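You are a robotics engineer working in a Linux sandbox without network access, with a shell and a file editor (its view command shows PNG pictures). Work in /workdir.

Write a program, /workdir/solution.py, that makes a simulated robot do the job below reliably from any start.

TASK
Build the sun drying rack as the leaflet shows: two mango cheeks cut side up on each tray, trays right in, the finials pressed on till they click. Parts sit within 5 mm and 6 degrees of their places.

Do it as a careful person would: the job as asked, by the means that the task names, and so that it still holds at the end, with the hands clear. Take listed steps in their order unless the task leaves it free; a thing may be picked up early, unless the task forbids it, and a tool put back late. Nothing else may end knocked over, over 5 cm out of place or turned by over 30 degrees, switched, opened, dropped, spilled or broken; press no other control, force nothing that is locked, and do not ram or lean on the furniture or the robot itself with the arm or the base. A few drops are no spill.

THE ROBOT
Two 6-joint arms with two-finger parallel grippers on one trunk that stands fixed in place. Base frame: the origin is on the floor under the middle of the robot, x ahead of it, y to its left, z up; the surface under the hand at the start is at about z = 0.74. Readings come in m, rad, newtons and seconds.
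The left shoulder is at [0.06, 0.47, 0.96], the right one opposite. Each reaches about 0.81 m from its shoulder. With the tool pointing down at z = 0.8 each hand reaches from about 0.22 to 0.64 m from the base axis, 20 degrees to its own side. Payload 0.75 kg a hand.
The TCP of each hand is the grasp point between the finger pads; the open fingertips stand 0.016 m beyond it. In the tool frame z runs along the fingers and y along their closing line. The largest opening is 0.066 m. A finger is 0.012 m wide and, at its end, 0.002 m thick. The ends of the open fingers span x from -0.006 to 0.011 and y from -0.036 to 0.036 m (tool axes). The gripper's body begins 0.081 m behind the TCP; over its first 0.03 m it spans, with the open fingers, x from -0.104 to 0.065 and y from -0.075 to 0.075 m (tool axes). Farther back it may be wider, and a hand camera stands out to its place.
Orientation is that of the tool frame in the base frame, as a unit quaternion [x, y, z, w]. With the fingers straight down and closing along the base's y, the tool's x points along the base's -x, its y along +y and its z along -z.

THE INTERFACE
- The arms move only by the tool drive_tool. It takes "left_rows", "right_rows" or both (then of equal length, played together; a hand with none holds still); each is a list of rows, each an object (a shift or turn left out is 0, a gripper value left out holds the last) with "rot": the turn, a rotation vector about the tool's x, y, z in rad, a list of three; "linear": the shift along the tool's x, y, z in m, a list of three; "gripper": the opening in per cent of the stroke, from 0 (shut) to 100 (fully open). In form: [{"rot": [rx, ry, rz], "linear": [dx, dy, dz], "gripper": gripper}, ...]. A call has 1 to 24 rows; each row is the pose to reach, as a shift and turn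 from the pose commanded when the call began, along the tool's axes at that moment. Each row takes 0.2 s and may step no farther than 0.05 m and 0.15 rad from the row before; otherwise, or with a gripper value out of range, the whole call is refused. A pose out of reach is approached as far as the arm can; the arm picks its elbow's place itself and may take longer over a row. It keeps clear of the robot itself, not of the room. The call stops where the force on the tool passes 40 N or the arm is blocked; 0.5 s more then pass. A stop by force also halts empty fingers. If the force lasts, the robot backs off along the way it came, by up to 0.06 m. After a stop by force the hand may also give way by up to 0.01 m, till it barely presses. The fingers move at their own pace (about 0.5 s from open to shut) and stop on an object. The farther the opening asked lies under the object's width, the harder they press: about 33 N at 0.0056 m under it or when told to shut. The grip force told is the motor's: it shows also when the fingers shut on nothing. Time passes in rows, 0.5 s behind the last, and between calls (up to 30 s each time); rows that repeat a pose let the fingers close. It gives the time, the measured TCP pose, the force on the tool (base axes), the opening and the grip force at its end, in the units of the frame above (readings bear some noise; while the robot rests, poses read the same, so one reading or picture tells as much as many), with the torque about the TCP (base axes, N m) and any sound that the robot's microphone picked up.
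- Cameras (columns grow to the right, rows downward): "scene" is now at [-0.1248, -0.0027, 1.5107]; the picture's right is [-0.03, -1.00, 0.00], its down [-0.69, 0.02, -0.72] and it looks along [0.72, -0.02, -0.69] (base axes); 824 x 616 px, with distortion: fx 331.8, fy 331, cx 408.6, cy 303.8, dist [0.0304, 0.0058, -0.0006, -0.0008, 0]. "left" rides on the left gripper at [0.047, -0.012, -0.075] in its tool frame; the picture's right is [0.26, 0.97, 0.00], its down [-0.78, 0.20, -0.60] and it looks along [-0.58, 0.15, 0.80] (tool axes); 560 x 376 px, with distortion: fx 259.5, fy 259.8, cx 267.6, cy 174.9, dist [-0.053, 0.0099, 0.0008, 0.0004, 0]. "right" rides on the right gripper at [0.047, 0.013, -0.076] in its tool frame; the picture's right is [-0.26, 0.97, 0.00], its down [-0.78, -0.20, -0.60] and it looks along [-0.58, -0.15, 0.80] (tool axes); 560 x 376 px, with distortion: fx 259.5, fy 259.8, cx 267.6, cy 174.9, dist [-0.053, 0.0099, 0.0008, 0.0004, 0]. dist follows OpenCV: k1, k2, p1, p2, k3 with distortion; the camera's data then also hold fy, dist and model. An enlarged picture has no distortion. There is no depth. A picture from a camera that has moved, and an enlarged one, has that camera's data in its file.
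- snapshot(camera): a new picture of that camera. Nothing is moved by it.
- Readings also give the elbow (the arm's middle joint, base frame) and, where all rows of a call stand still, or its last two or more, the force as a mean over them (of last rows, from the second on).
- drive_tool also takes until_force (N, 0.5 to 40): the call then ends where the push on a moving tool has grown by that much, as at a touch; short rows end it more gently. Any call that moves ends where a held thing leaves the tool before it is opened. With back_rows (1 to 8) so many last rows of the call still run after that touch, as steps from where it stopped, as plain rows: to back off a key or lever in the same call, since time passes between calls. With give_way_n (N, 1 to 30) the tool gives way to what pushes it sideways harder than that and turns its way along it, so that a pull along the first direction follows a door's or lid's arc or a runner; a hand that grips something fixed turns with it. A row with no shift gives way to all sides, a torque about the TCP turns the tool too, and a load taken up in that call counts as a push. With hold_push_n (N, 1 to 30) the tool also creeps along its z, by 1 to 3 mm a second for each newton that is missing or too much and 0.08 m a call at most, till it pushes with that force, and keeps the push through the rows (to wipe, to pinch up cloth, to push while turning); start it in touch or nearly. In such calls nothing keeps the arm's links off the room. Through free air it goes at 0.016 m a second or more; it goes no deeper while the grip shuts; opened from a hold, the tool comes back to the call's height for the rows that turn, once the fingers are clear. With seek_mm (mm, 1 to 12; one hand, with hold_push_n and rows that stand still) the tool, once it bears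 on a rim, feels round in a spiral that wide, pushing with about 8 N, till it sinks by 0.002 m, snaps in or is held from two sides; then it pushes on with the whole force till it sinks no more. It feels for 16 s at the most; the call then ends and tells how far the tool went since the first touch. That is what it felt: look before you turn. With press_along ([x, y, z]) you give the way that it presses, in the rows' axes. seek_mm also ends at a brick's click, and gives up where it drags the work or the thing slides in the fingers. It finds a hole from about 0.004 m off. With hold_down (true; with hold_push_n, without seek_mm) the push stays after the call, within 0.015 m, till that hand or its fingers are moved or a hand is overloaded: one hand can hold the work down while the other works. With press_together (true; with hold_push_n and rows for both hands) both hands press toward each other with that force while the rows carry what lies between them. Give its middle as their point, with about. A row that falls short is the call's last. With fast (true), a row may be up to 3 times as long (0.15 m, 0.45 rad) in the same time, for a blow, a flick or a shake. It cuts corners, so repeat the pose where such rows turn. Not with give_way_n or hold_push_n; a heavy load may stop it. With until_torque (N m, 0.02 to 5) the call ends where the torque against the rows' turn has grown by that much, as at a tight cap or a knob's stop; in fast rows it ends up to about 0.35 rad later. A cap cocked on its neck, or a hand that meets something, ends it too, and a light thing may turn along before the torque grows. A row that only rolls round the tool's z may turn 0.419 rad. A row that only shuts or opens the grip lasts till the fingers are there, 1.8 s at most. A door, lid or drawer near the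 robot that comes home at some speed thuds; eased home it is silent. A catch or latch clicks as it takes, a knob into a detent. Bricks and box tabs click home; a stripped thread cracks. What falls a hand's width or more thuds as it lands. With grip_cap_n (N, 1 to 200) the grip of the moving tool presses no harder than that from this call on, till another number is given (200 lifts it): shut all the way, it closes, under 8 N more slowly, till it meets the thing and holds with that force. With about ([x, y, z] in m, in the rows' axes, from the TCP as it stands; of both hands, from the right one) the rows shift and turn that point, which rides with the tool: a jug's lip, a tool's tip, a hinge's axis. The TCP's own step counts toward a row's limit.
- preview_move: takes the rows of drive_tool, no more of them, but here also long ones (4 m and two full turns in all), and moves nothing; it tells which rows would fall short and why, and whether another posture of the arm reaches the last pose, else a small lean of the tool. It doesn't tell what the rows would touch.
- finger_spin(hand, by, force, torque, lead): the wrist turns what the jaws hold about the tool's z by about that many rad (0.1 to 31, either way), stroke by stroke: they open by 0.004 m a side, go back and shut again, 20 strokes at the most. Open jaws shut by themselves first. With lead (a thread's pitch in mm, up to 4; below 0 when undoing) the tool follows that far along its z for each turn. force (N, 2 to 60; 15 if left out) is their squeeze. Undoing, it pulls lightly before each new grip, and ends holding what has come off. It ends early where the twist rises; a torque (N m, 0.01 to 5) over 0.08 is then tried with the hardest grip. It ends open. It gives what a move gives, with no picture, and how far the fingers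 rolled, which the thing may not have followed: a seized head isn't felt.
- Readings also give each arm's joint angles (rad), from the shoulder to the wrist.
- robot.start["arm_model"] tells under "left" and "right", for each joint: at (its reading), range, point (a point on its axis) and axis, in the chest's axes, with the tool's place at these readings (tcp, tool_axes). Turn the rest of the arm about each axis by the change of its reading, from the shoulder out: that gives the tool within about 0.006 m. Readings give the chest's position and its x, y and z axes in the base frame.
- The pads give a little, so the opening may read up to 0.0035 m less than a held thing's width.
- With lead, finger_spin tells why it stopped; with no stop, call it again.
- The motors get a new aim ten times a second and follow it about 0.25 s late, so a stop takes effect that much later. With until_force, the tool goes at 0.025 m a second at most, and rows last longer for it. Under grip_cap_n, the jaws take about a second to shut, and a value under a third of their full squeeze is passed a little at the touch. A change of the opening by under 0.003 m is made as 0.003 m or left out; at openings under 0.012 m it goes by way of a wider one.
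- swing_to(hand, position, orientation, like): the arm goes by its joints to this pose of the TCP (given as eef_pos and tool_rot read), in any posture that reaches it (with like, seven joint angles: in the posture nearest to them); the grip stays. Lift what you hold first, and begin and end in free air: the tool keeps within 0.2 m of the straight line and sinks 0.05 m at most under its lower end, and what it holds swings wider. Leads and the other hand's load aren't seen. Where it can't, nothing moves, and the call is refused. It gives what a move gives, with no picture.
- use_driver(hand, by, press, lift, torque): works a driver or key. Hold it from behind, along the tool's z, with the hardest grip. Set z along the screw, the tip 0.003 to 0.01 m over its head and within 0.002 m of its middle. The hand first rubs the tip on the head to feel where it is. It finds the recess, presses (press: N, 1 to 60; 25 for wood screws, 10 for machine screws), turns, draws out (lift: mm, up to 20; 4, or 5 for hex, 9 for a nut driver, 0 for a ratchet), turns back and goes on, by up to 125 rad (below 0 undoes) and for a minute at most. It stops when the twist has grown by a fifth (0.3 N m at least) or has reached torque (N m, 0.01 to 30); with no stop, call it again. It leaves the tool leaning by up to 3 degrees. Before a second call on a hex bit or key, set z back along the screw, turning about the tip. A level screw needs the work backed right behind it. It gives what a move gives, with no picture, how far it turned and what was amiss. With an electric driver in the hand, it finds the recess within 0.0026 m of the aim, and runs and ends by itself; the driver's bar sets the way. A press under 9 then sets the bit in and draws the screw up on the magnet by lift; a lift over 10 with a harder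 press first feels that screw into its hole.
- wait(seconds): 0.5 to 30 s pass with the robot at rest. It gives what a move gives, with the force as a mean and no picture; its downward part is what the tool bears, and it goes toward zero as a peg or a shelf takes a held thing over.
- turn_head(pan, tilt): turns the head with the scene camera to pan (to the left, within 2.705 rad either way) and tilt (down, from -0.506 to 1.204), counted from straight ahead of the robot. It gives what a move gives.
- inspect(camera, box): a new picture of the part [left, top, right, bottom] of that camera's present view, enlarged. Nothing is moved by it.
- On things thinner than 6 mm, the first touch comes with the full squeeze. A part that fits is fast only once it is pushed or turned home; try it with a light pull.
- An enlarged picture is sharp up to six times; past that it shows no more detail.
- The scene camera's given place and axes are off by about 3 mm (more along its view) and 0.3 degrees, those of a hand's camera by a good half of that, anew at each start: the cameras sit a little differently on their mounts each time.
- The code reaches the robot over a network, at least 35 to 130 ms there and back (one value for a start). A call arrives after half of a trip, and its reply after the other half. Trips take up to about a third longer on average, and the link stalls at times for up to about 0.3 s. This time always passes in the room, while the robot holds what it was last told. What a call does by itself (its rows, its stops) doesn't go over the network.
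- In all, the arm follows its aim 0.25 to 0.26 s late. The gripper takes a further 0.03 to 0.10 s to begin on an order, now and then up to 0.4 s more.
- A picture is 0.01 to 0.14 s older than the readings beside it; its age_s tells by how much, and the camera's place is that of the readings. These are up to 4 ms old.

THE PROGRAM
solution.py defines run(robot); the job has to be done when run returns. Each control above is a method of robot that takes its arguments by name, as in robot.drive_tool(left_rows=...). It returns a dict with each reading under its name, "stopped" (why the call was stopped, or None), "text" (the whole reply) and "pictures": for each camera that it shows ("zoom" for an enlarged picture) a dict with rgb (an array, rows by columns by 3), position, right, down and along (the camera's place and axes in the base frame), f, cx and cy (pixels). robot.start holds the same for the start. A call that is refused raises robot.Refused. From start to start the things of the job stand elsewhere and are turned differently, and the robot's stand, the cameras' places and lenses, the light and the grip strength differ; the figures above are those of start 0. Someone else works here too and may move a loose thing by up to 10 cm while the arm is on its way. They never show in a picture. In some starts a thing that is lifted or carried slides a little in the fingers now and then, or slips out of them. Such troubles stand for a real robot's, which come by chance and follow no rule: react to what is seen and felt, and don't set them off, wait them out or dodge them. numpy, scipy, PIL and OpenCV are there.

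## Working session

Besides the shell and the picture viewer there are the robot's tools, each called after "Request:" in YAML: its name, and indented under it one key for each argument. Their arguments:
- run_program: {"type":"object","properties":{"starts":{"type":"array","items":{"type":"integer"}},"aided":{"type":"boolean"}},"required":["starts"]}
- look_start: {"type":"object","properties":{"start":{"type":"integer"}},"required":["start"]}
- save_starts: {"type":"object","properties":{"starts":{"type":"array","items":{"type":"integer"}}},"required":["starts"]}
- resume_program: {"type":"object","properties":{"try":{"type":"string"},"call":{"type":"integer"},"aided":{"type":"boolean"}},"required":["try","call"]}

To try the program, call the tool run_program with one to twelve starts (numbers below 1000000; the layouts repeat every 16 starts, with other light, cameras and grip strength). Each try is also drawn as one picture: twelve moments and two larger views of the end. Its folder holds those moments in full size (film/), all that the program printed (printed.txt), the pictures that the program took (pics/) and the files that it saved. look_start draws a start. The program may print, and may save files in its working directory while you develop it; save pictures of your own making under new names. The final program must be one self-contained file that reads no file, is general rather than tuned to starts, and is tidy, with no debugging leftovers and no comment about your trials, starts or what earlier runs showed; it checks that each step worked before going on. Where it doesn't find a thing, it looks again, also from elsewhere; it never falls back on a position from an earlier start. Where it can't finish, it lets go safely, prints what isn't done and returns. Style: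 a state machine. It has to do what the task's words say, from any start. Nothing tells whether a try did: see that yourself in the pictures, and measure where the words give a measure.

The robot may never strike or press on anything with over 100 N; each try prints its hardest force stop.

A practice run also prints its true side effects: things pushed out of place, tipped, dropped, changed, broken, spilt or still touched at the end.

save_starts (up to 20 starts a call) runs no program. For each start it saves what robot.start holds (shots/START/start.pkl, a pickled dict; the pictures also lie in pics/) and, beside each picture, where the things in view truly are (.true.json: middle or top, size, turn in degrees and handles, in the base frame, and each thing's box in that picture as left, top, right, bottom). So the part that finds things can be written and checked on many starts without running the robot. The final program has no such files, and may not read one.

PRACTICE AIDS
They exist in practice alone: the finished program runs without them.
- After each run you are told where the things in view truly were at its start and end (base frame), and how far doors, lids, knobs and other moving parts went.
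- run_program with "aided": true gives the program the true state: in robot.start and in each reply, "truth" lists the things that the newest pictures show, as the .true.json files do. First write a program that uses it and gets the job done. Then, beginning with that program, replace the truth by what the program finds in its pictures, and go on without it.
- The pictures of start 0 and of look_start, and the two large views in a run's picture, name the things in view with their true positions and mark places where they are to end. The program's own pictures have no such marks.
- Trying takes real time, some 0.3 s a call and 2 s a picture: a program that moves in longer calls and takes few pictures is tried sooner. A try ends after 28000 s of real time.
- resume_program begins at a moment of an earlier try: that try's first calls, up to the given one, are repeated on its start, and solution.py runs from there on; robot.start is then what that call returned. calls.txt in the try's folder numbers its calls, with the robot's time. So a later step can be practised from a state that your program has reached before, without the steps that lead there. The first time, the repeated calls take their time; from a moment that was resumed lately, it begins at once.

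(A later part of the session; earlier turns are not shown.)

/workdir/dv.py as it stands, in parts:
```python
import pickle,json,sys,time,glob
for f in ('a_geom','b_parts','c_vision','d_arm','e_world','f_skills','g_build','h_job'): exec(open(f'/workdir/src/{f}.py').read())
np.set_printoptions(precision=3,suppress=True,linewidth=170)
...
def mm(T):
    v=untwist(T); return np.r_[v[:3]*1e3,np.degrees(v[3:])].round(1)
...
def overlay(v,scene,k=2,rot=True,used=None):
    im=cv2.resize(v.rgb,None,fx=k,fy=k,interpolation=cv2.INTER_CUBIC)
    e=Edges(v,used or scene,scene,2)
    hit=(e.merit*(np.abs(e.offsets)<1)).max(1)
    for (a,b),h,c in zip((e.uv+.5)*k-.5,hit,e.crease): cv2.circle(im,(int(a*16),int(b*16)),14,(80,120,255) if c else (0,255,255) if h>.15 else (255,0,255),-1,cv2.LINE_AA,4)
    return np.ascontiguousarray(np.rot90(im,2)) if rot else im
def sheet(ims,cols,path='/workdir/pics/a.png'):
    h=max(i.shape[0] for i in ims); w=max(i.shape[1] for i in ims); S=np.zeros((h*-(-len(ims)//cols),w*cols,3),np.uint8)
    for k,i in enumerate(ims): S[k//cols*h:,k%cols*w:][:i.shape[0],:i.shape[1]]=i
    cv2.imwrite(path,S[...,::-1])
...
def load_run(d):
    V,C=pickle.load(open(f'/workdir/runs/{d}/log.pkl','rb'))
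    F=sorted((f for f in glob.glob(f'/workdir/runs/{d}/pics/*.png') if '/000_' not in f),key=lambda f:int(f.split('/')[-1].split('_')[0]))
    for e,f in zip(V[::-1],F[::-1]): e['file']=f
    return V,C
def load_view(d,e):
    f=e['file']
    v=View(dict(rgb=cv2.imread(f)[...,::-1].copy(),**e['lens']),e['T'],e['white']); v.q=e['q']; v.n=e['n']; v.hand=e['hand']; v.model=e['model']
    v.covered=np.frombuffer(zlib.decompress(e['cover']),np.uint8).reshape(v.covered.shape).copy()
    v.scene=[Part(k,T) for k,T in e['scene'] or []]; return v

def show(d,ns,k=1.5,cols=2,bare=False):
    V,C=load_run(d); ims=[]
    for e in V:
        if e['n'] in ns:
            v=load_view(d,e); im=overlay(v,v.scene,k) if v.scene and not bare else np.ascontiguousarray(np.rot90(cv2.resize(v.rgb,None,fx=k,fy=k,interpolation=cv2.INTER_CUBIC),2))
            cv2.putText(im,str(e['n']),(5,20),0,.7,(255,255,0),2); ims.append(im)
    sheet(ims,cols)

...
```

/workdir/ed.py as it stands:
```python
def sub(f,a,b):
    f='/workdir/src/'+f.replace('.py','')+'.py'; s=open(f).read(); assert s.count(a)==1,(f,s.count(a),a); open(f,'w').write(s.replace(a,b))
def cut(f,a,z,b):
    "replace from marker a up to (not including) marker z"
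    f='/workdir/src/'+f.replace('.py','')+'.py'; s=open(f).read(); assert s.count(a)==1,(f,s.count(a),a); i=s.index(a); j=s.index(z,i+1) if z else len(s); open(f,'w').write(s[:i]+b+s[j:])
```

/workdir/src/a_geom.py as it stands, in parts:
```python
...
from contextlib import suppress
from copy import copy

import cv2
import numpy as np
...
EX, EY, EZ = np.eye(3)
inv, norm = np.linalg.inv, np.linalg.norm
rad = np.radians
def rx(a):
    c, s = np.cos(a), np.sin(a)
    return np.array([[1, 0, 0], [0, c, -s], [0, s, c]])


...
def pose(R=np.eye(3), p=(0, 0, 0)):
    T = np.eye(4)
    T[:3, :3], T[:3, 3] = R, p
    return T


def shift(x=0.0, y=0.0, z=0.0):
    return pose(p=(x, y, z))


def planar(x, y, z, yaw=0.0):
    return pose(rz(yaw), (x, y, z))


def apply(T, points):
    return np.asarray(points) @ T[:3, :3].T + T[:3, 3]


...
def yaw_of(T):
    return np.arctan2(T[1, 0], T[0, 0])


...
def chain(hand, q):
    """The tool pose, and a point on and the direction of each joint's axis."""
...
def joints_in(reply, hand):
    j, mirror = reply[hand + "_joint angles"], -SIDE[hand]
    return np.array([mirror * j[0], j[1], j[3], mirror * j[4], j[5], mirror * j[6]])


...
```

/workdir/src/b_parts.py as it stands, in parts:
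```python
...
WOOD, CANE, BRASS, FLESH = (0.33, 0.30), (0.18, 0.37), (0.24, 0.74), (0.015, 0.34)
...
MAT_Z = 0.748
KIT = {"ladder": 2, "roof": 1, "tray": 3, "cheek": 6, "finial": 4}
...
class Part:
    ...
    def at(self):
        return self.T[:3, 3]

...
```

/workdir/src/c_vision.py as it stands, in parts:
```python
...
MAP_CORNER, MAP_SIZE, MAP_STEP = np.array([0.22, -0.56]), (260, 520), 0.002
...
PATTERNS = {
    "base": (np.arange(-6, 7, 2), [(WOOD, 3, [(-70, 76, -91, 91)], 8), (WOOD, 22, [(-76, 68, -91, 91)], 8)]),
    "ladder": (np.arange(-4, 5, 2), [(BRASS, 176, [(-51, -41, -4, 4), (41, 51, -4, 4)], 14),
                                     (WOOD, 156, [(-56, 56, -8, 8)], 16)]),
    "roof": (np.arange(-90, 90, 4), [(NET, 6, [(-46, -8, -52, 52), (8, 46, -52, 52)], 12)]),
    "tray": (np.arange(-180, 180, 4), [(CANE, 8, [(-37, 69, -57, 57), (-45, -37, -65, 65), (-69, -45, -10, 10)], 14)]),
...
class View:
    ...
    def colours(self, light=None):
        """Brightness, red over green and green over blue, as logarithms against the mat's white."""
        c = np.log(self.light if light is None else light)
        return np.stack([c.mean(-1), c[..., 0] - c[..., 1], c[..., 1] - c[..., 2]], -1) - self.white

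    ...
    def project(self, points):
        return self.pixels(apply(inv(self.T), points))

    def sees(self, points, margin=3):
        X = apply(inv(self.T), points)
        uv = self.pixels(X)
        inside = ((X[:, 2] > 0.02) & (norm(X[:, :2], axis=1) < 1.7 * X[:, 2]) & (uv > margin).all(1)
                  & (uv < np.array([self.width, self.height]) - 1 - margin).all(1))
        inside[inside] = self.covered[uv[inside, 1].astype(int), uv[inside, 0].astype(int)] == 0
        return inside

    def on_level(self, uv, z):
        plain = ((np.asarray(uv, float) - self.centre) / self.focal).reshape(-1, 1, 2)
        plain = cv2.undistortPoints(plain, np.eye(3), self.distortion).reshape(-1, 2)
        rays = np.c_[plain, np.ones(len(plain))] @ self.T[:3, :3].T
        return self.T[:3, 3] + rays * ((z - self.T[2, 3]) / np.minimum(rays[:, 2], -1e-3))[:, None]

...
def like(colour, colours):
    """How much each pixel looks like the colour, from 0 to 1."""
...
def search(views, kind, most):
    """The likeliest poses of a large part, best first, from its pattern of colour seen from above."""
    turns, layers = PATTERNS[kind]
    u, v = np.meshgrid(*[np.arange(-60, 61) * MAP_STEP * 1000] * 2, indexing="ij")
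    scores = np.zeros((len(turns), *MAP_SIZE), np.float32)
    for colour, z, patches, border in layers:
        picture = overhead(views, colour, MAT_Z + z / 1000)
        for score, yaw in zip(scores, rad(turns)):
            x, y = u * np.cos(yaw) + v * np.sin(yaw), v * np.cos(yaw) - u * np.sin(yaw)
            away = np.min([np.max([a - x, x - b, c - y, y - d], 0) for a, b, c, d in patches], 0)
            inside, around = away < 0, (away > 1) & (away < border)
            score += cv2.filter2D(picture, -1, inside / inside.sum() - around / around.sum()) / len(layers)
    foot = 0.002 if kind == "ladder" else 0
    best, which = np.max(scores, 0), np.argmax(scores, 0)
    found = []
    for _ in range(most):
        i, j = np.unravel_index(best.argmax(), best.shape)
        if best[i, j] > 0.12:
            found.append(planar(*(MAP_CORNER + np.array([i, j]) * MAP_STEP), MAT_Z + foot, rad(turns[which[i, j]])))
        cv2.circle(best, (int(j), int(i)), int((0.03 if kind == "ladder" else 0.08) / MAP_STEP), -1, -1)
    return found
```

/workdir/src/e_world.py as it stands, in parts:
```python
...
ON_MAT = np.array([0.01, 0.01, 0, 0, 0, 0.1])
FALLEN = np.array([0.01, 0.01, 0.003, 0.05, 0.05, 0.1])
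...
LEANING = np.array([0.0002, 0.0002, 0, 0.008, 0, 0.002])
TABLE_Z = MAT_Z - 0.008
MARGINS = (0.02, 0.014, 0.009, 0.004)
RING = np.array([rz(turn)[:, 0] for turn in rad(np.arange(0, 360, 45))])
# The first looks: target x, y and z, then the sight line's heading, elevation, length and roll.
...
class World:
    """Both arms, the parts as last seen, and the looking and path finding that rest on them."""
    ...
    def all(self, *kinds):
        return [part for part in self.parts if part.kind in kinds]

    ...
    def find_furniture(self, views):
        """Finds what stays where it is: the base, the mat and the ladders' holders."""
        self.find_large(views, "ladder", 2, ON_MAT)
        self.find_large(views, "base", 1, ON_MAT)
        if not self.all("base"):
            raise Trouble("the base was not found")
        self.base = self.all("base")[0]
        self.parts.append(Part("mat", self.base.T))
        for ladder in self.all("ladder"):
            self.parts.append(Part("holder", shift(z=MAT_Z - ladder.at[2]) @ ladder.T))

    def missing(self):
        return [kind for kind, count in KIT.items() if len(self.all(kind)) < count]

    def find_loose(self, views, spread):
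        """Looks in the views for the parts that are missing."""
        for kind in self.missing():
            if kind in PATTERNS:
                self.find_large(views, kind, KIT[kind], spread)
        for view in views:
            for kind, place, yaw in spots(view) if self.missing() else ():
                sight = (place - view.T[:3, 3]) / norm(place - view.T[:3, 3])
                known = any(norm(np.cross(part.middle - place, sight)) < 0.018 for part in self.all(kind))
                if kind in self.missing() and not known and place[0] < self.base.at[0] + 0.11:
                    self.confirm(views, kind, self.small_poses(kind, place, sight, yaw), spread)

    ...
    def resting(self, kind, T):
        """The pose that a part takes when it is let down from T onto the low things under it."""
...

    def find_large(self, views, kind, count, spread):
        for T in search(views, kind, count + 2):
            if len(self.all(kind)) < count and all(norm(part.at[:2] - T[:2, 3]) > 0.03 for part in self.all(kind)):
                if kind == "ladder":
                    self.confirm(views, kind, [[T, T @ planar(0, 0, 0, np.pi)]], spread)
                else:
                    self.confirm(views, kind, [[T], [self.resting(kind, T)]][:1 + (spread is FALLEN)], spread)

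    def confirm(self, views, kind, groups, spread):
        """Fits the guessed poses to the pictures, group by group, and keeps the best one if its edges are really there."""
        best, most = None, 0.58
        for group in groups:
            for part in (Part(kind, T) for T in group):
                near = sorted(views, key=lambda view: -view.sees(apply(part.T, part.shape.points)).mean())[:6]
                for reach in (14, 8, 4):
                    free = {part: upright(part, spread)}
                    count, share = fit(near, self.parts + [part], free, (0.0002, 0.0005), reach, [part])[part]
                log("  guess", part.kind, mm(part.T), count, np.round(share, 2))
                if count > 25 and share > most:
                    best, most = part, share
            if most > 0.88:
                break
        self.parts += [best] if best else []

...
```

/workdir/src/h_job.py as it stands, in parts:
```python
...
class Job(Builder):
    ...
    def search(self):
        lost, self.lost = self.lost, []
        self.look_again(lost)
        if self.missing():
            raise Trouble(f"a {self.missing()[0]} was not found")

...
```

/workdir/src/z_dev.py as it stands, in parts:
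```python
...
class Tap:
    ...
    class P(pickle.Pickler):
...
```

```bash
cd /workdir && cat > t31.py <<'E'
from dv import *
V,C=load_run('031_start60')
for n,name,kw,r in C:
    if n in (300,302,303,316,318,320,324): 
        q=joints_in(r,'left'); T,P,_=chain('left',q); print(n,q.round(2),'tcp',T[:3,3].round(3),'z',T[:3,2].round(2),'x',T[:3,0].round(2),'elbow',P[2].round(3),'wrist',P[3].round(3))
E
python3 t31.py; grep -l "robot's body" runs/*/log.txt; grep -h -o "row [0-9]*: [a-zA-Z' ]*" runs/*/log.txt | sed 's/row [0-9]*: //' | sort | uniq -c; sed -n 484,560p runs/031_start53/log.txt | cut -c1-200
```

```text
300 [-0.71  0.14  2.63  1.93  0.32  0.55] tcp [0.327 0.319 0.801] z [ 0.54 -0.07 -0.84] x [0.84 0.04 0.54] elbow [0.137 0.404 1.249] wrist [0.22  0.333 0.969]
302 [-0.71  0.14  2.63  1.93  0.33  0.54] tcp [0.327 0.319 0.801] z [ 0.54 -0.07 -0.84] x [0.84 0.04 0.54] elbow [0.137 0.404 1.249] wrist [0.219 0.332 0.969]
303 [-0.72  0.    2.62  1.57  0.32  0.93] tcp [0.33  0.316 0.835] z [ 0.56 -0.08 -0.82] x [0.83 0.03 0.56] elbow [0.106 0.43  1.26 ] wrist [0.218 0.332 1.   ]
316 [-0.69  0.14  2.62  1.87  0.36  0.55] tcp [0.336 0.33  0.804] z [ 0.56 -0.03 -0.83] x [0.83 0.1  0.55] elbow [0.138 0.406 1.249] wrist [0.224 0.335 0.97 ]
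318 [-0.7   0.12  2.63  1.8   0.34  0.67] tcp [0.329 0.329 0.805] z [ 0.54 -0.03 -0.84] x [0.84 0.05 0.54] elbow [0.133 0.409 1.251] wrist [0.222 0.335 0.974]
320 [-0.71  0.13  2.62  1.82  0.37  0.66] tcp [0.333 0.328 0.806] z [ 0.56 -0.02 -0.83] x [0.83 0.03 0.56] elbow [0.135 0.406 1.25 ] wrist [0.222 0.332 0.972]
324 [-0.7   0.14  2.62  1.82  0.35  0.67] tcp [0.332 0.327 0.804] z [ 0.55 -0.02 -0.84] x [0.84 0.02 0.55] elbow [0.136 0.405 1.249] wrist [0.223 0.332 0.971]
runs/031_start60/log.txt
      1 the arm is stretched
      2 the arm would meet the other arm
      8 the arm would meet the robot's body
== checkpoint 872 set_finial t 1320.5 1397
pick finial right grasp [-5.0 -2.9 23.5 | -36.4 136.0 13.3]
   fits [(23, 0.61), (29, 0.69)]
  recheck 874 finial 29 0.69 [0.3 0.8 0.0 | 0.3 -0.2 3.7]
  at grasp [-1.3 -1.3 -0.6 | 0.0 -0.1 -0.1]
  closed 0.0191 33.1 [-1.8 -1.2 0.3 | 0.0 -0.3 0.1]
   fits [(34, 0.52), (34, 0.56)]
  measure 882 34 0.52 moved [-0.4 -2.0 1.3 | -4.0 7.0 0.1] bias [0.6 0.4 0.5 | -0.1 0.4 -0.1] base [-0.2 0.8 0.0 | 0.0 -0.0 -0.1]
   fits [(37, 0.55), (35, 0.57)]
  measure 886 37 0.55 moved [-1.4 -0.6 -1.3 | -1.0 1.8 -0.0] bias [-0.5 -0.6 -0.0 | -0.1 0.1 0.1]
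  align [-1.9 -0.9 -1.7 | -0.9 1.7 -0.1] ['[-0.6 -65.2 10.3 | 0.3 -0.3 -179.7]', '[-1.1 65.1 10.2 | 0.0 -0.1 -0.0]']
   fits [(36, 0.51), (34, 0.53)]
  measure 891 36 0.51 moved [-0.1 0.1 -0.1 | 0.1 -0.1 -0.0] bias [-0.7 -0.7 0.3 | -0.1 -0.0 0.1]
  align [-0.5 0.4 0.6 | 0.2 -0.3 0.1] ['[-0.7 -65.2 10.3 | 0.3 -0.3 -179.7]', '[-1.1 65.1 10.2 | -0.1 -0.1 -0.0]']
   fits [(35, 0.57), (35, 0.57)]
  measure 894 35 0.57 moved [-1.0 -0.6 -0.1 | -1.0 1.9 -0.0] bias [-1.1 0.5 -0.2 | 0.2 -0.1 0.1]
  entered [-0.1 0.7 1.3 | -0.2 1.0 0.0] [-1.5, 0.3, 8.3]
   fits [(34, 0.5), (36, 0.52)]
  measure 897 34 0.5 moved [-1.2 -0.8 -0.6 | -1.9 3.3 -0.0] bias [-1.3 1.4 -0.3 | 0.2 -0.1 0.2]
  entered [0.4 1.7 -0.1 | -0.9 2.4 -0.0] [1.2, 3.4, 10.7]
   fits [(35, 0.45), (36, 0.37)]
  measure 900 35 0.45 moved [-0.6 -0.5 -0.2 | -0.6 0.9 -0.0] bias [-1.6 1.6 0.2 | 0.1 0.1 0.2]
  entered [1.5 2.3 -0.9 | 0.3 -0.3 0.2] [2.9, 4.8, 9.9]
   fits [(35, 0.46), (32, 0.47)]
  measure 903 35 0.46 moved [-0.0 0.0 0.5 | -0.1 0.2 -0.0] bias [-0.9 0.9 0.2 | 0.1 0.2 0.3]
  entered [1.6 1.6 -0.9 | 0.6 -0.6 0.2] [0.9, 4.9, 9.3]
   fits [(35, 0.49), (36, 0.54)]
  measure 909 35 0.49 moved [1.2 0.7 0.1 | 0.6 -1.0 0.0] bias [-0.4 -1.0 -0.4 | -0.2 0.0 0.2]
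  align [0.9 -0.2 -0.5 | 0.7 -1.0 -0.2] ['[-0.7 -65.5 10.3 | 0.3 -0.7 -179.9]', '[-1.1 65.1 10.2 | 0.5 -0.1 0.0]']
   fits [(36, 0.38), (33, 0.38)]
  measure 912 36 0.38 moved [-0.2 -0.2 -0.3 | -0.8 1.4 -0.0] bias [-0.7 -0.9 -0.7 | -0.1 0.1 0.2]
  entered [-0.6 -0.3 -0.4 | -0.6 0.8 0.1] [-1.7, -1.6, 7.3]
   fits [(35, 0.4), (36, 0.39)]
  measure 915 35 0.4 moved [-0.1 -0.0 -0.0 | 0.1 -0.2 -0.0] bias [-0.7 -0.0 -0.6 | -0.1 0.1 0.3]
  entered [0.6 1.4 -0.7 | 0.6 -0.6 -0.1] [-0.4, 1.5, 5.3]
   fits [(35, 0.44), (34, 0.41)]
  measure 918 35 0.44 moved [-0.3 -0.1 0.0 | -0.1 0.2 -0.0] bias [-0.8 0.2 -0.4 | -0.0 0.1 0.1]
  entered [0.4 1.7 -0.7 | 0.4 -0.8 0.5] [3.4, 4.6, 7.9]
   fits [(35, 0.37), (32, 0.43)]
  measure 921 32 0.43 moved [-0.4 1.7 3.0 | -0.5 1.8 -0.0] bias [-0.5 0.1 -0.5 | -0.1 0.2 0.2]
  entered [-0.1 3.1 2.0 | 0.4 1.1 0.1] [-0.7, 2.7, 6.4]
   fits [(33, 0.5), (35, 0.59)]
  measure 928 35 0.59 moved [0.2 0.4 -2.0 | -2.1 4.0 -0.0] bias [0.5 -0.8 -0.9 | -0.3 0.1 0.2]
  align [-1.5 0.6 -4.0 | -2.2 4.3 0.0] ['[-0.5 -65.4 10.3 | 0.3 -0.7 -179.8]', '[-1.1 65.0 10.2 | 0.6 -0.1 0.0]']
TROUBLE 928 the right arm can't reach
== checkpoint 928 recover t 1374.0 1478
   rss 343
== checkpoint 929 check_rack t 1377.9 1481
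  rack 934 [0.2 0.4 0.0 | 0.0 -0.0 0.1] [('ladder', 110, 0.89, '[-0.2 -64.6 9.8 | -0.2 0.1 179.9]'), ('ladder', 292, 0.83, '[-0.0 65.4 9.8 | 0.4 -0.3 -0.1]'), ('roof', 247, 0.83, '[-0.5 -0.1 174.2 | -
== checkpoint 934 put_back t 1386.8 1489
TROUBLE 934 there is no place to set the finial down
== checkpoint 934 recover t 1386.8 1491
   rss 343
== checkpoint 935 check_rack t 1391.4 1494
  rack 940 [-0.1 0.1 0.0 | 0.0 -0.0 0.0] [('ladder', 111, 0.88, '[-0.1 -64.5 9.7 | -0.2 -0.1 179.9]'), ('ladder', 294, 0.84, '[0.2 65.5 9.8 | 0.5 -0.3 0.0]'), ('roof', 248, 0.83, '[-0.3 -0.3 174.1 | -
== checkpoint 940 put_back t 1400.7 1503
TROUBLE 940 there is no place to set the finial down
== checkpoint 940 recover t 1400.7 1505
== checkpoint 941 put_back t 1405.0 1508
TROUBLE 941 there is no place to set the finial down
== checkpoint 941 recover t 1405.0 1510
== checkpoint 942 put_back t 1408.6 1512
TROUBLE 942 there is no place to set the finial down
== checkpoint 942 recover t 1408.6 1514
== checkpoint 943 put_back t 1412.1 1517
TROUBLE 943 there is no place to set the finial down
== checkpoint 943 recover t 1412.1 1519
== checkpoint 944 put_back t 1415.6 1521
TROUBLE 944 there is no place to set the finial down
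== checkpoint 944 recover t 1415.6 1523
```

```bash
cd /workdir && sed -n 472,484p runs/031_start53/log.txt | cut -c1-200; python3 -c "
from dv import *
show('031_start53',[866,868,871,874,880,881,882,885],1.0,3,True)"
```

```text
== checkpoint 862 search t 1301.4 1385
  guess finial [523.3 27.4 750.0 | 0.7 -5.8 -59.8] 112 0.78
  guess finial [515.0 27.5 755.8 | -5.9 87.9 5.6] 114 0.43
  guess finial [516.2 21.5 757.1 | -40.9 82.0 41.5] 109 0.48
  guess finial [521.6 18.7 758.1 | -73.9 64.6 75.7] 106 0.37
  guess finial [531.9 22.1 755.8 | -114.8 30.8 106.5] 117 0.51
  guess finial [532.9 30.5 756.3 | 127.4 13.1 -114.6] 118 0.56
  guess finial [527.9 36.6 756.8 | 99.3 51.1 -90.4] 113 0.5
  guess finial [521.9 36.5 756.1 | 66.0 62.1 -75.7] 106 0.3
  guess finial [515.8 31.7 755.1 | 23.1 79.7 -27.6] 107 0.45
  guess finial [523.6 27.3 749.6 | 0.1 -6.0 -59.8] 112 0.81
  guess finial [512.3 38.6 746.7 | -0.4 0.2 -60.4] 111 0.1
== checkpoint 872 set_finial t 1320.5 1397
```

View /workdir/pics/a.png

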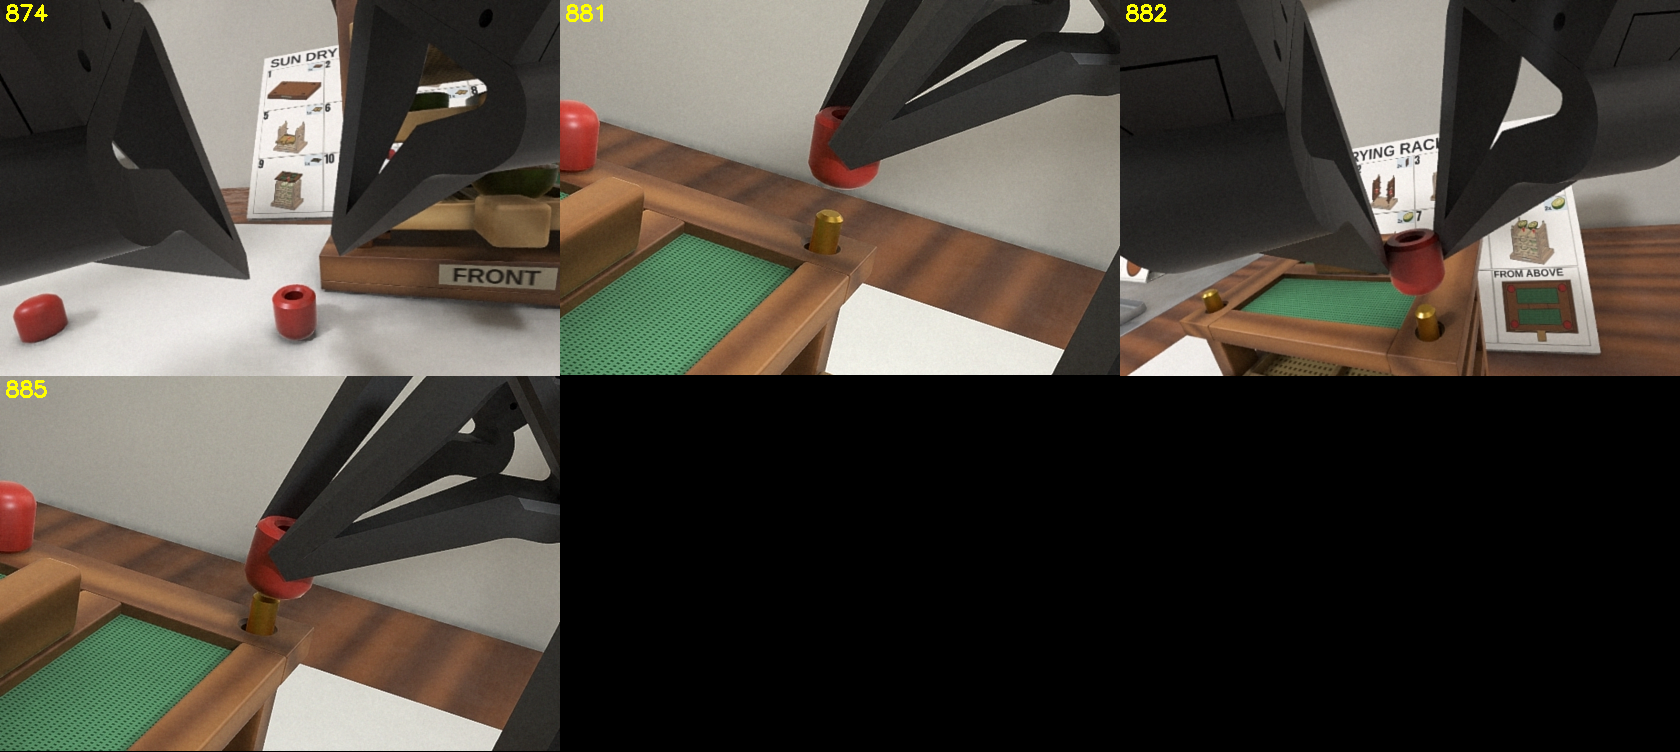

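```bash
cd /workdir
cat > t32.py <<'E'
from dv import *
d,a,b=sys.argv[1],int(sys.argv[2]),int(sys.argv[3])
V,C=load_run(d); views=[load_view(d,e) for e in V if a<=e['n']<=b]
ims=[]
for v in views[:12]:
    c=v.colours(); m=(like(BRASS,c)>0.9)&(c[...,2]>0.55)
    im=v.rgb.copy(); im[m]=(0,0,255); ims.append(np.ascontiguousarray(np.rot90(im,2)))
sheet(ims,4)
E
python3 t32.py 031_start49 66 110; grep -E "checkpoint|TROUBLE" runs/031_start49/log.txt | head; grep -A40 -i "end" runs/031_start49/printed.txt | head -5; ls runs/031_start49
```

```text
== checkpoint 0 survey t 0.0 0
== checkpoint 54 stand_ladder t 93.1 155
TROUBLE 62 the ladder slipped out of the fingers
== checkpoint 62 recover t 134.2 179
== checkpoint 63 check_rack t 135.9 180
== checkpoint 73 search t 156.1 193
TROUBLE 83 a ladder was not found
== checkpoint 83 recover t 175.6 209
== checkpoint 83 search t 175.6 209
== checkpoint 135 stand_ladder t 252.5 266
calls.txt
ck_0000_survey.pkl
ck_0054_stand_ladder.pkl
ck_0062_recover.pkl
ck_0063_check_rack.pkl
ck_0073_search.pkl
ck_0083_recover.pkl
ck_0083_search.pkl
ck_0135_stand_ladder.pkl
ck_0137_recover.pkl
ck_0137_search.pkl
ck_0147_recover.pkl
ck_0147_search.pkl
ck_0199_recover.pkl
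ck_0199_search.pkl
ck_0251_recover.pkl
ck_0251_search.pkl
ck_0303_recover.pkl
ck_0303_search.pkl
ck_0303_stand_ladder.pkl
ck_0312_recover.pkl
film
film.png
log.pkl
log.txt
pics
printed.txt
solution.py
```

View /workdir/pics/a.png

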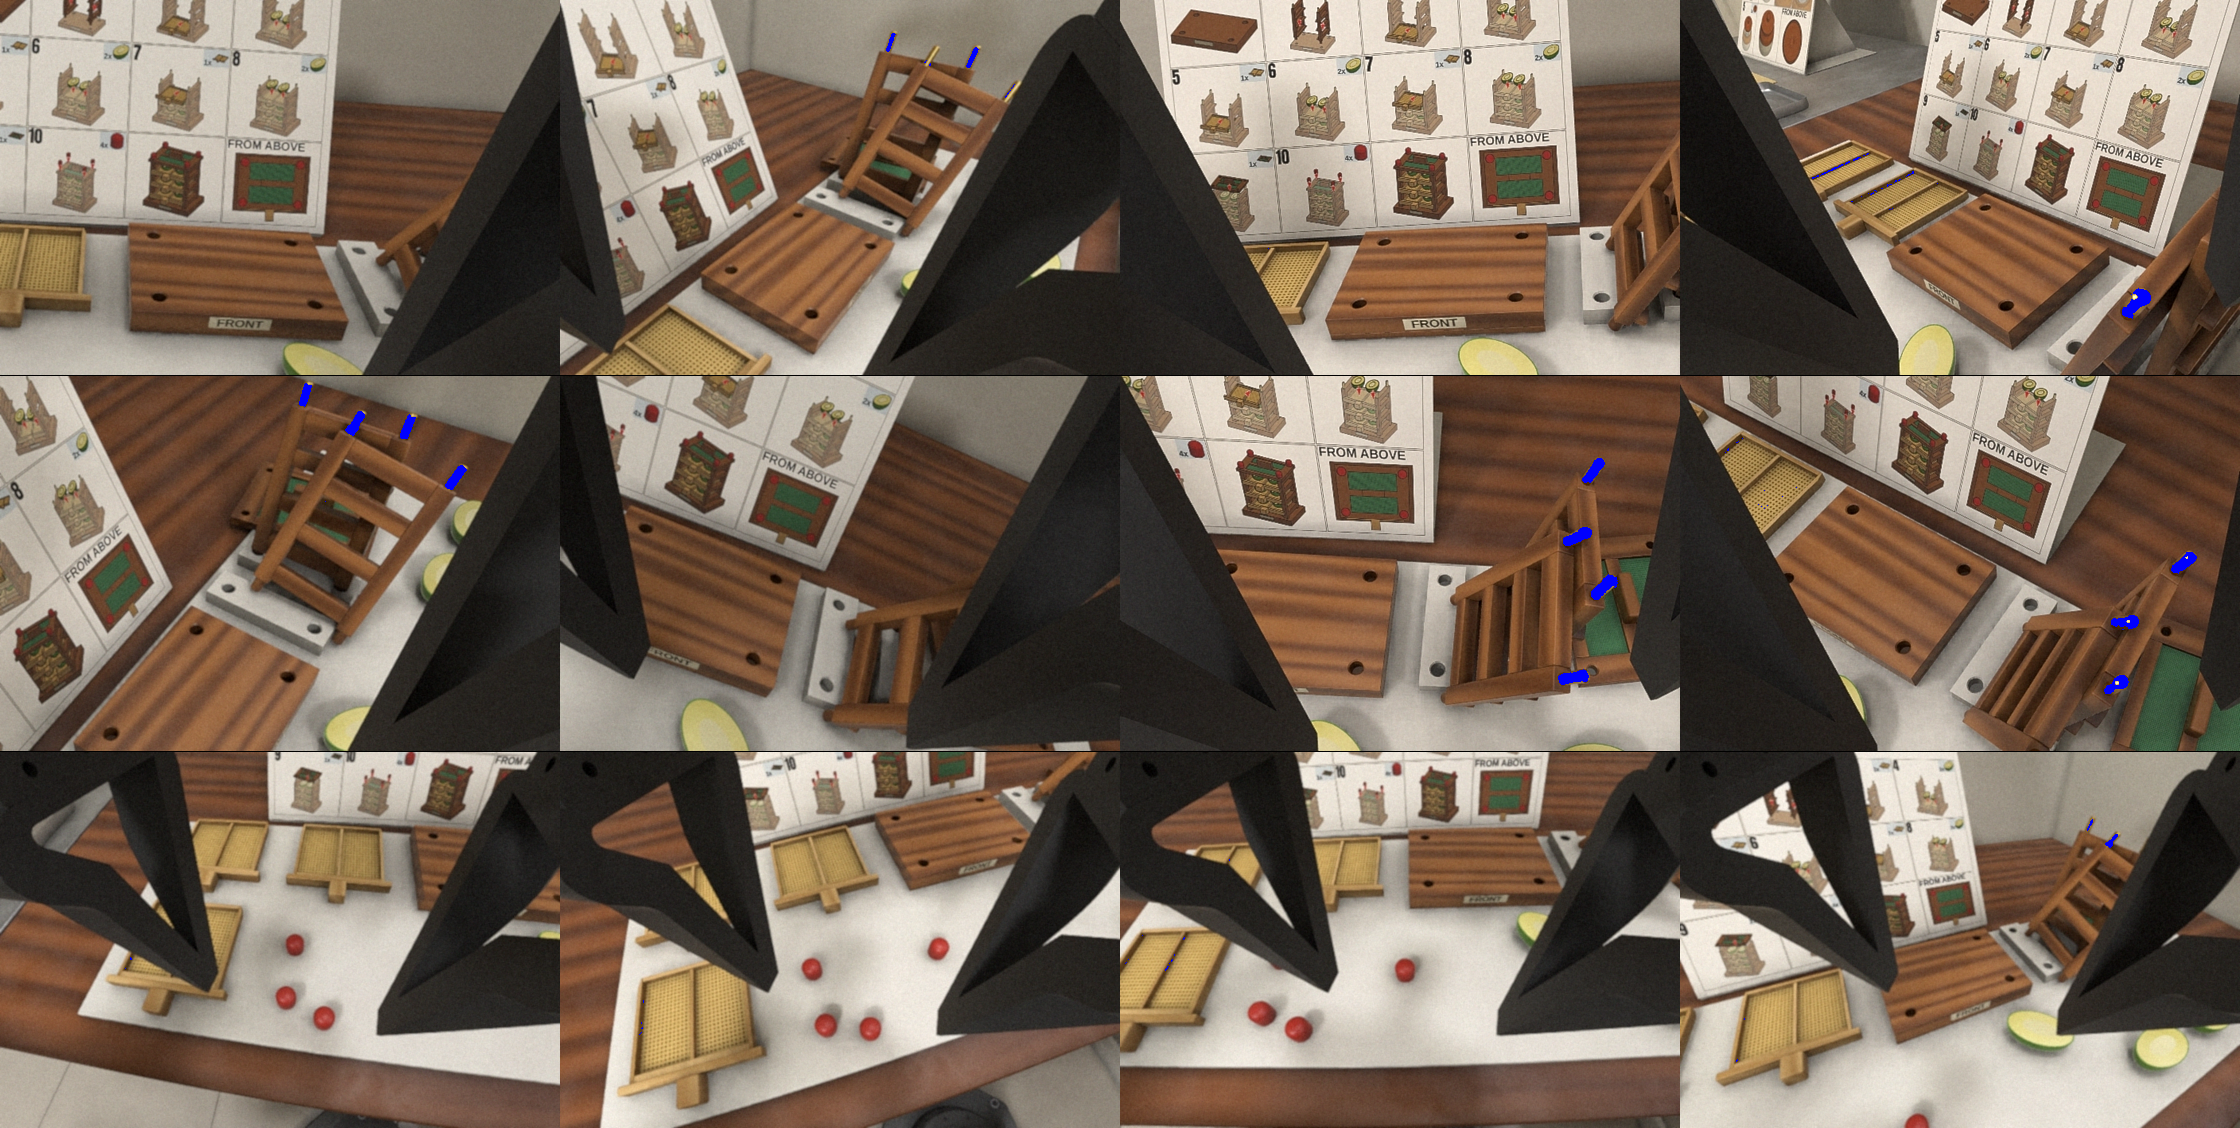

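```bash
cd /workdir && cp -r src src_031 && cat > e5.py <<'E'
from ed import *
sub('c_vision','''    "ladder": (np.arange(-4, 5, 2), [(BRASS, 176, [(-51, -41, -4, 4), (41, 51, -4, 4)], 14),
                                     (WOOD, 156, [(-56, 56, -8, 8)], 16)]),
''','')
sub('c_vision','''    def on_level(self, uv, z):
        plain = ((np.asarray(uv, float) - self.centre) / self.focal).reshape(-1, 1, 2)
        plain = cv2.undistortPoints(plain, np.eye(3), self.distortion).reshape(-1, 2)
        rays = np.c_[plain, np.ones(len(plain))] @ self.T[:3, :3].T
        return''','''    def rays(self, uv):
        plain = ((np.asarray(uv, float) - self.centre) / self.focal).reshape(-1, 1, 2)
        plain = cv2.undistortPoints(plain, np.eye(3), self.distortion).reshape(-1, 2)
        return np.c_[plain, np.ones(len(plain))] @ self.T[:3, :3].T

    def on_level(self, uv, z):
        rays = self.rays(uv)
        return''')
sub('c_vision','''    foot = 0.002 if kind == "ladder" else 0
''','')
sub('c_vision','MAT_Z + foot, rad','MAT_Z, rad')
sub('c_vision','int((0.03 if kind == "ladder" else 0.08) / MAP_STEP), -1, -1)\n    return found\n','''int(0.08 / MAP_STEP), -1, -1)
    return found


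def votes(views, images, points):
    """For each point, the sum of its values in the views' images, and the number of views that see it."""
    total, count = np.zeros(len(points)), np.zeros(len(points))
    for view, image in zip(views, images):
        shown = view.sees(points)
        column, row = np.round(view.project(points[shown])).astype(int).T
        total[shown] += image[row, column]
        count += shown
    return total, count


def brass_pins(views):
    """Where pins may be, the surest first: on each brass spot's sight line, the point that most views show as brass."""
    masks = [np.float32((like(BRASS, c) > 0.9) & (c[..., 2] > 0.52)) for c in (view.colours() for view in views)]
    masks, found, pins = [cv2.GaussianBlur(mask, (0, 0), 1.5) for mask in masks], [], []
    for view, mask in zip(views, masks):
        for uv in cv2.connectedComponentsWithStats(np.uint8(mask > 0.4))[3][1:]:
            points = view.T[:3, 3] + np.arange(0.08, 0.6, 0.002)[:, None] * view.rays(uv)
            total = votes(views, masks, points)[0] * (np.abs(points[:, 2] - MAT_Z - 0.1) < 0.11)
            found.append((total.max(), points[total.argmax()]))
    for total, point in sorted(found, key=lambda item: -item[0]):
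        if total > 1.2 and all(norm(point - pin) > 0.014 for pin in pins):
            pins.append(point)
    return pins[:10]


def search_ladders(views):
    """Groups of likely poses of a ladder, standing or fallen: for two pins, the ways that wooden posts lead from them to the table."""
    woods = [np.float32(like(WOOD, view.colours())) for view in views]
    posts = np.array([(x, 0, z) for x in (-0.046, 0.046) for z in np.linspace(0.015, 0.16, 12)])
    for a, b in sorted(combinations(brass_pins(views), 2), key=lambda pair: abs(norm(pair[0] - pair[1]) - 0.092)):
        if abs(norm(a - b) - 0.092) > 0.009:
            break
        across = pose(Rotation.align_vectors([a - b], [EX])[0].as_matrix(), (a + b) / 2)
        rolls = [across @ pose(rx(roll)) @ shift(z=-0.174) for roll in rad(np.arange(0, 360, 3))]
        rolls = [T for T in rolls if -0.014 < apply(T, posts)[:, 2].min() - MAT_Z < 0.045]
        total, count = votes(views, woods, np.reshape([apply(T, posts) for T in rolls], (-1, 3)))
        best = np.argsort(-(total / (count + 1)).reshape(-1, len(posts)).mean(1))
        yield [[rolls[k], rolls[k] @ planar(0, 0, 0, np.pi)] for k in best[:6:2]]
''')
sub('a_geom','from copy import copy\n','from copy import copy\nfrom itertools import combinations\n')
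cut('e_world','    def find_large(self','    def confirm(','''    def find_large(self, views, kind, count, spread):
        for T in search(views, kind, count + 2):
            if len(self.all(kind)) < count and all(norm(part.at[:2] - T[:2, 3]) > 0.03 for part in self.all(kind)):
                self.confirm(views, kind, [[T], [self.resting(kind, T)]][:1 + (spread is FALLEN)], spread)

    def find_ladders(self, views):
        for groups in search_ladders(views):
            tops = [apply(T, 0.174 * EZ) for T in [ladder.T for ladder in self.all("ladder")] + sum(groups, [])[:1]]
            if "ladder" in self.missing() and groups and all(norm(top - tops[-1]) > 0.015 for top in tops[:-1]):
                self.confirm(views, "ladder", groups, FALLEN)

''')
sub('e_world','''        self.find_large(views, "ladder", 2, ON_MAT)
''','''        self.find_ladders(views)
''')
sub('e_world','''            if kind in PATTERNS:
                self.find_large(views, kind, KIT[kind], spread)
''','''            if kind in PATTERNS:
                self.find_large(views, kind, KIT[kind], spread)
            elif kind == "ladder":
                self.find_ladders(views)
''')
E
python3 e5.py; cat > t33.py <<'E'
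from dv import *
import dv
d,a,b=sys.argv[1],int(sys.argv[2]),int(sys.argv[3])
V,C=load_run(d); es=[e for e in V if a<=e['n']<=b]; views=[load_view(d,e) for e in es]
w=World.__new__(World); sc=views[0].scene; w.parts=[p for p in sc if p.kind!='ladder']; w.base=w.all('base')[0]
t=time.time(); print(np.array(brass_pins(views)).round(3).tolist(),time.time()-t)
w.find_ladders(views); print(time.time()-t,[mm(p.T) for p in w.all('ladder')]); print('was',[mm(p.T) for p in sc if p.kind=='ladder'])
if len(sys.argv)>4:
    best=sorted(views,key=lambda v:-sum(v.sees(apply(p.T,p.shape.points)).mean() for p in w.all('ladder')))[:4]
    sheet([overlay(v,w.parts,1.5,used=w.all('ladder')) for v in best],2)
E
python3 t33.py 031_start49 76 83; python3 t33.py 031_start49 84 135 1;  python3 t33.py 031_start49 0 54
```

```text
[[0.577, -0.26, 0.92], [0.524, -0.246, 0.917], [0.485, -0.259, 0.921], [0.435, -0.244, 0.897]] 0.08818387985229492
  guess ladder [ 507.7 -163.1  758.9   28.   -10.2    0.4] 708 0.82
  guess ladder [ 507.7 -163.2  758.8   15.8   43.5 -173.5] 664 0.64
  guess ladder [ 507.5 -162.9  758.9   28.   -10.2    0.4] 707 0.82
  guess ladder [ 508.5 -173.7  754.3   16.4   37.  -175.4] 619 0.54
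  guess ladder [ 509.4 -176.6  752.1   22.9  -10.7    0. ] 624 0.45
  guess ladder [ 508.6 -173.2  754.9   16.4   37.9 -174.6] 640 0.53
  guess ladder [ 530.  -217.   753.7   13.8    0.    -0.1] 453 0.75
  guess ladder [ 530.1 -217.6  753.6   -0.   -21.3  178.6] 424 0.62
  guess ladder [ 529.9 -217.   753.7   13.8    0.    -0.1] 454 0.74
  guess ladder [ 532.4 -228.3  751.1   -1.6  -15.4  179.2] 433 0.53
  guess ladder [ 529.7 -216.8  753.9   13.9    0.1   -0.1] 452 0.73
  guess ladder [ 520.7 -179.6  770.6    5.9  -43.4  174. ] 562 0.31
4.961787462234497 [array([ 507.5, -162.9,  758.9,   28. ,  -10.2,    0.4]), array([ 530. , -217. ,  753.7,   13.8,    0. ,   -0.1])]
was [array([ 530.6, -218.8,  750. ,    0. ,    0. ,   -0.1]), array([ 518.2, -171. ,  758.4,   -3.8,    2.7,    1. ])]
[[0.433, -0.246, 0.906], [0.576, -0.259, 0.922], [0.484, -0.256, 0.911], [0.483, -0.261, 0.93], [0.524, -0.251, 0.923], [0.551, 0.329, 0.755], [0.528, 0.326, 0.758]] 0.4815371036529541
  guess ladder [ 508.1 -165.6  758.5  -15.4  -42.7  172.8] 703 0.43
  guess ladder [ 508.1 -163.6  758.3   27.7  -10.5    0.4] 703 0.74
  guess ladder [ 502.3 -173.8  764.   -11.9  -41.   171.3] 656 0.41
  guess ladder [ 507.9 -163.6  758.4   27.7  -10.5    0.5] 705 0.74
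  guess ladder [ 508.3 -165.5  756.4  -14.9  -42.6  171.9] 767 0.44
  guess ladder [ 508.1 -163.4  758.    27.7  -10.5    0.5] 703 0.74
  guess ladder [ 531.1 -216.7  752.8   13.9   -0.2   -0. ] 681 0.77
  guess ladder [ 530.  -217.4  752.3    0.1  -21.3  178.6] 608 0.68
  guess ladder [ 530.8 -216.8  752.7   13.9   -0.2   -0. ] 681 0.77
  guess ladder [ 530.  -217.4  752.3    0.1  -21.3  178.6] 610 0.68
  guess ladder [ 530.2 -189.2  761.2   23.6   -0.2    0.5] 483 0.45
  guess ladder [ 531.5 -182.8  763.1    0.9   40.  -175.4] 533 0.42
8.504456043243408 [array([ 507.9, -163.6,  758.4,   27.7,  -10.5,    0.5]), array([ 531.1, -216.7,  752.8,   13.9,   -0.2,   -0. ])]
was [array([ 530.6, -218.8,  750. ,    0. ,    0. ,   -0.1])]
[[0.485, -0.219, 0.924], [0.578, -0.154, 0.923], [0.481, -0.153, 0.925], [0.577, -0.219, 0.923]] 0.44959568977355957
  guess ladder [ 530.4 -219.   750.1    0.2    0.1  179.8] 1189 0.58
  guess ladder [ 530.5 -218.9  750.1   -0.     0.1   -0.1] 1099 0.72
  guess ladder [ 521.5 -154.5  757.8    4.8  -33.   176.2] 1002 0.32
  guess ladder [ 519.3 -144.4  762.1   25.     3.8   -0.2] 1069 0.32
  guess ladder [ 521.4 -154.5  758.5    4.9  -33.3  176.2] 996 0.34
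  guess ladder [ 519.9 -144.   762.5   25.5    3.6    0.4] 1041 0.31
  guess ladder [ 530.6 -153.7  750.2    0.     0.1   -0.1] 1110 0.77
  guess ladder [ 530.6 -153.9  750.2    0.1    0.   179.9] 1149 0.63
  guess ladder [ 530.5 -153.7  750.3    0.     0.1   -0.1] 1112 0.76
  guess ladder [ 530.6 -153.9  750.2    0.1    0.   179.9] 1148 0.63
  guess ladder [ 526.2 -217.4  763.5  -20.6    2.6    4.6] 936 0.29
  guess ladder [ 523.8 -249.2  774.9    3.4   52.2  171.3] 787 0.27
8.794821739196777 [array([ 530.5, -218.9,  750.1,   -0. ,    0.1,   -0.1]), array([ 530.6, -153.7,  750.2,    0. ,    0.1,   -0.1])]
was [array([ 530.9, -153.8,  750. ,    0. ,    0. ,   -0.1]), array([ 530.6, -218.8,  750. ,    0. ,    0. ,   -0.1])]
```

```bash
cd /workdir && cat > e5.py <<'E'
from ed import *
sub('e_world','''            self.parts.append(Part("holder", shift(z=MAT_Z - ladder.at[2]) @ ladder.T))
''','''            self.parts.append(Part("holder", planar(*ladder.at[:2], MAT_Z, yaw_of(ladder.T))))
            ladder.T = self.parts[-1].T @ IN_HOLDER
''')
sub('e_world','TABLE_Z = MAT_Z - 0.008\n','TABLE_Z = MAT_Z - 0.008\nIN_HOLDER = shift(z=0.002)\n')
E
python3 e5.py; cat t30.py | head -30; nproc; free -g | head -2
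```

```text
exec(open('fake.py').read())
w=from_ck(glob.glob('runs/030_start35/ck_0481*')[0]); arm=w.left
V,C=load_run('030_start35'); C={c[0]:c for c in C}
tray=w.loose('tray')[0]
arm.read(C[487][3]); arm.load={tray:inv(arm.tool())@tray.T}
arm.read(C[488][3]); 
end=tool_in(C[494][3],'left')
rows=C[493][2]['left_rows']; 
# aim before the call: rebuild from the chain of commanded poses
aim=None
for n in sorted(C):
    _,name,kw,r=C[n]
    if name=='drive_tool' and 'left_rows' in kw:
        if aim is None: aim=tool_in(pickle.load(open('shots/3/start.pkl','rb')),'left')
        if n in(493,494):
            for row in kw['left_rows']:
                T=aim@twist(row['linear']+row['rot']); pass
        aim=aim@twist(kw['left_rows'][-1]['linear']+kw['left_rows'][-1]['rot'])
w.right.read(C[492][3]); arm=w.left; arm.read(C[488][3]); arm.goal=arm.q
goal=shift(z=.02)@w.base.T@LOADING_PLACE@inv(arm.grip)
path=w.way(arm,goal,arm.opening,.014); print(bool(path))
path=path or w.way(arm,goal,arm.opening,.004)
print(len(tray.shape.points),len(tray.shape.balls))
for q in path[::2]:
    T=arm.tool(q)@arm.grip; dense=np.c_[apply(T,tray.shape.points),np.zeros(len(tray.shape.points))]
    print(mm(inv(w.base.T)@T),round(w.room(arm,q)*1e3,1),round(w.gap(dense,arm.load)*1e3,1))
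for k,s in SHAPES.items(): print(k,len(s.points),len(s.balls),(norm(s.points[:,None]-s.balls[:,:3],axis=2).min(1).max()*1e3).round(1))
print('sent rows')
aim=None
# commanded poses of call 493, from the end of 494 backwards is not known; use the measured start
2
               total        used        free      shared  buff/cache   available
Mem:               3           0           3           0           0           3
```

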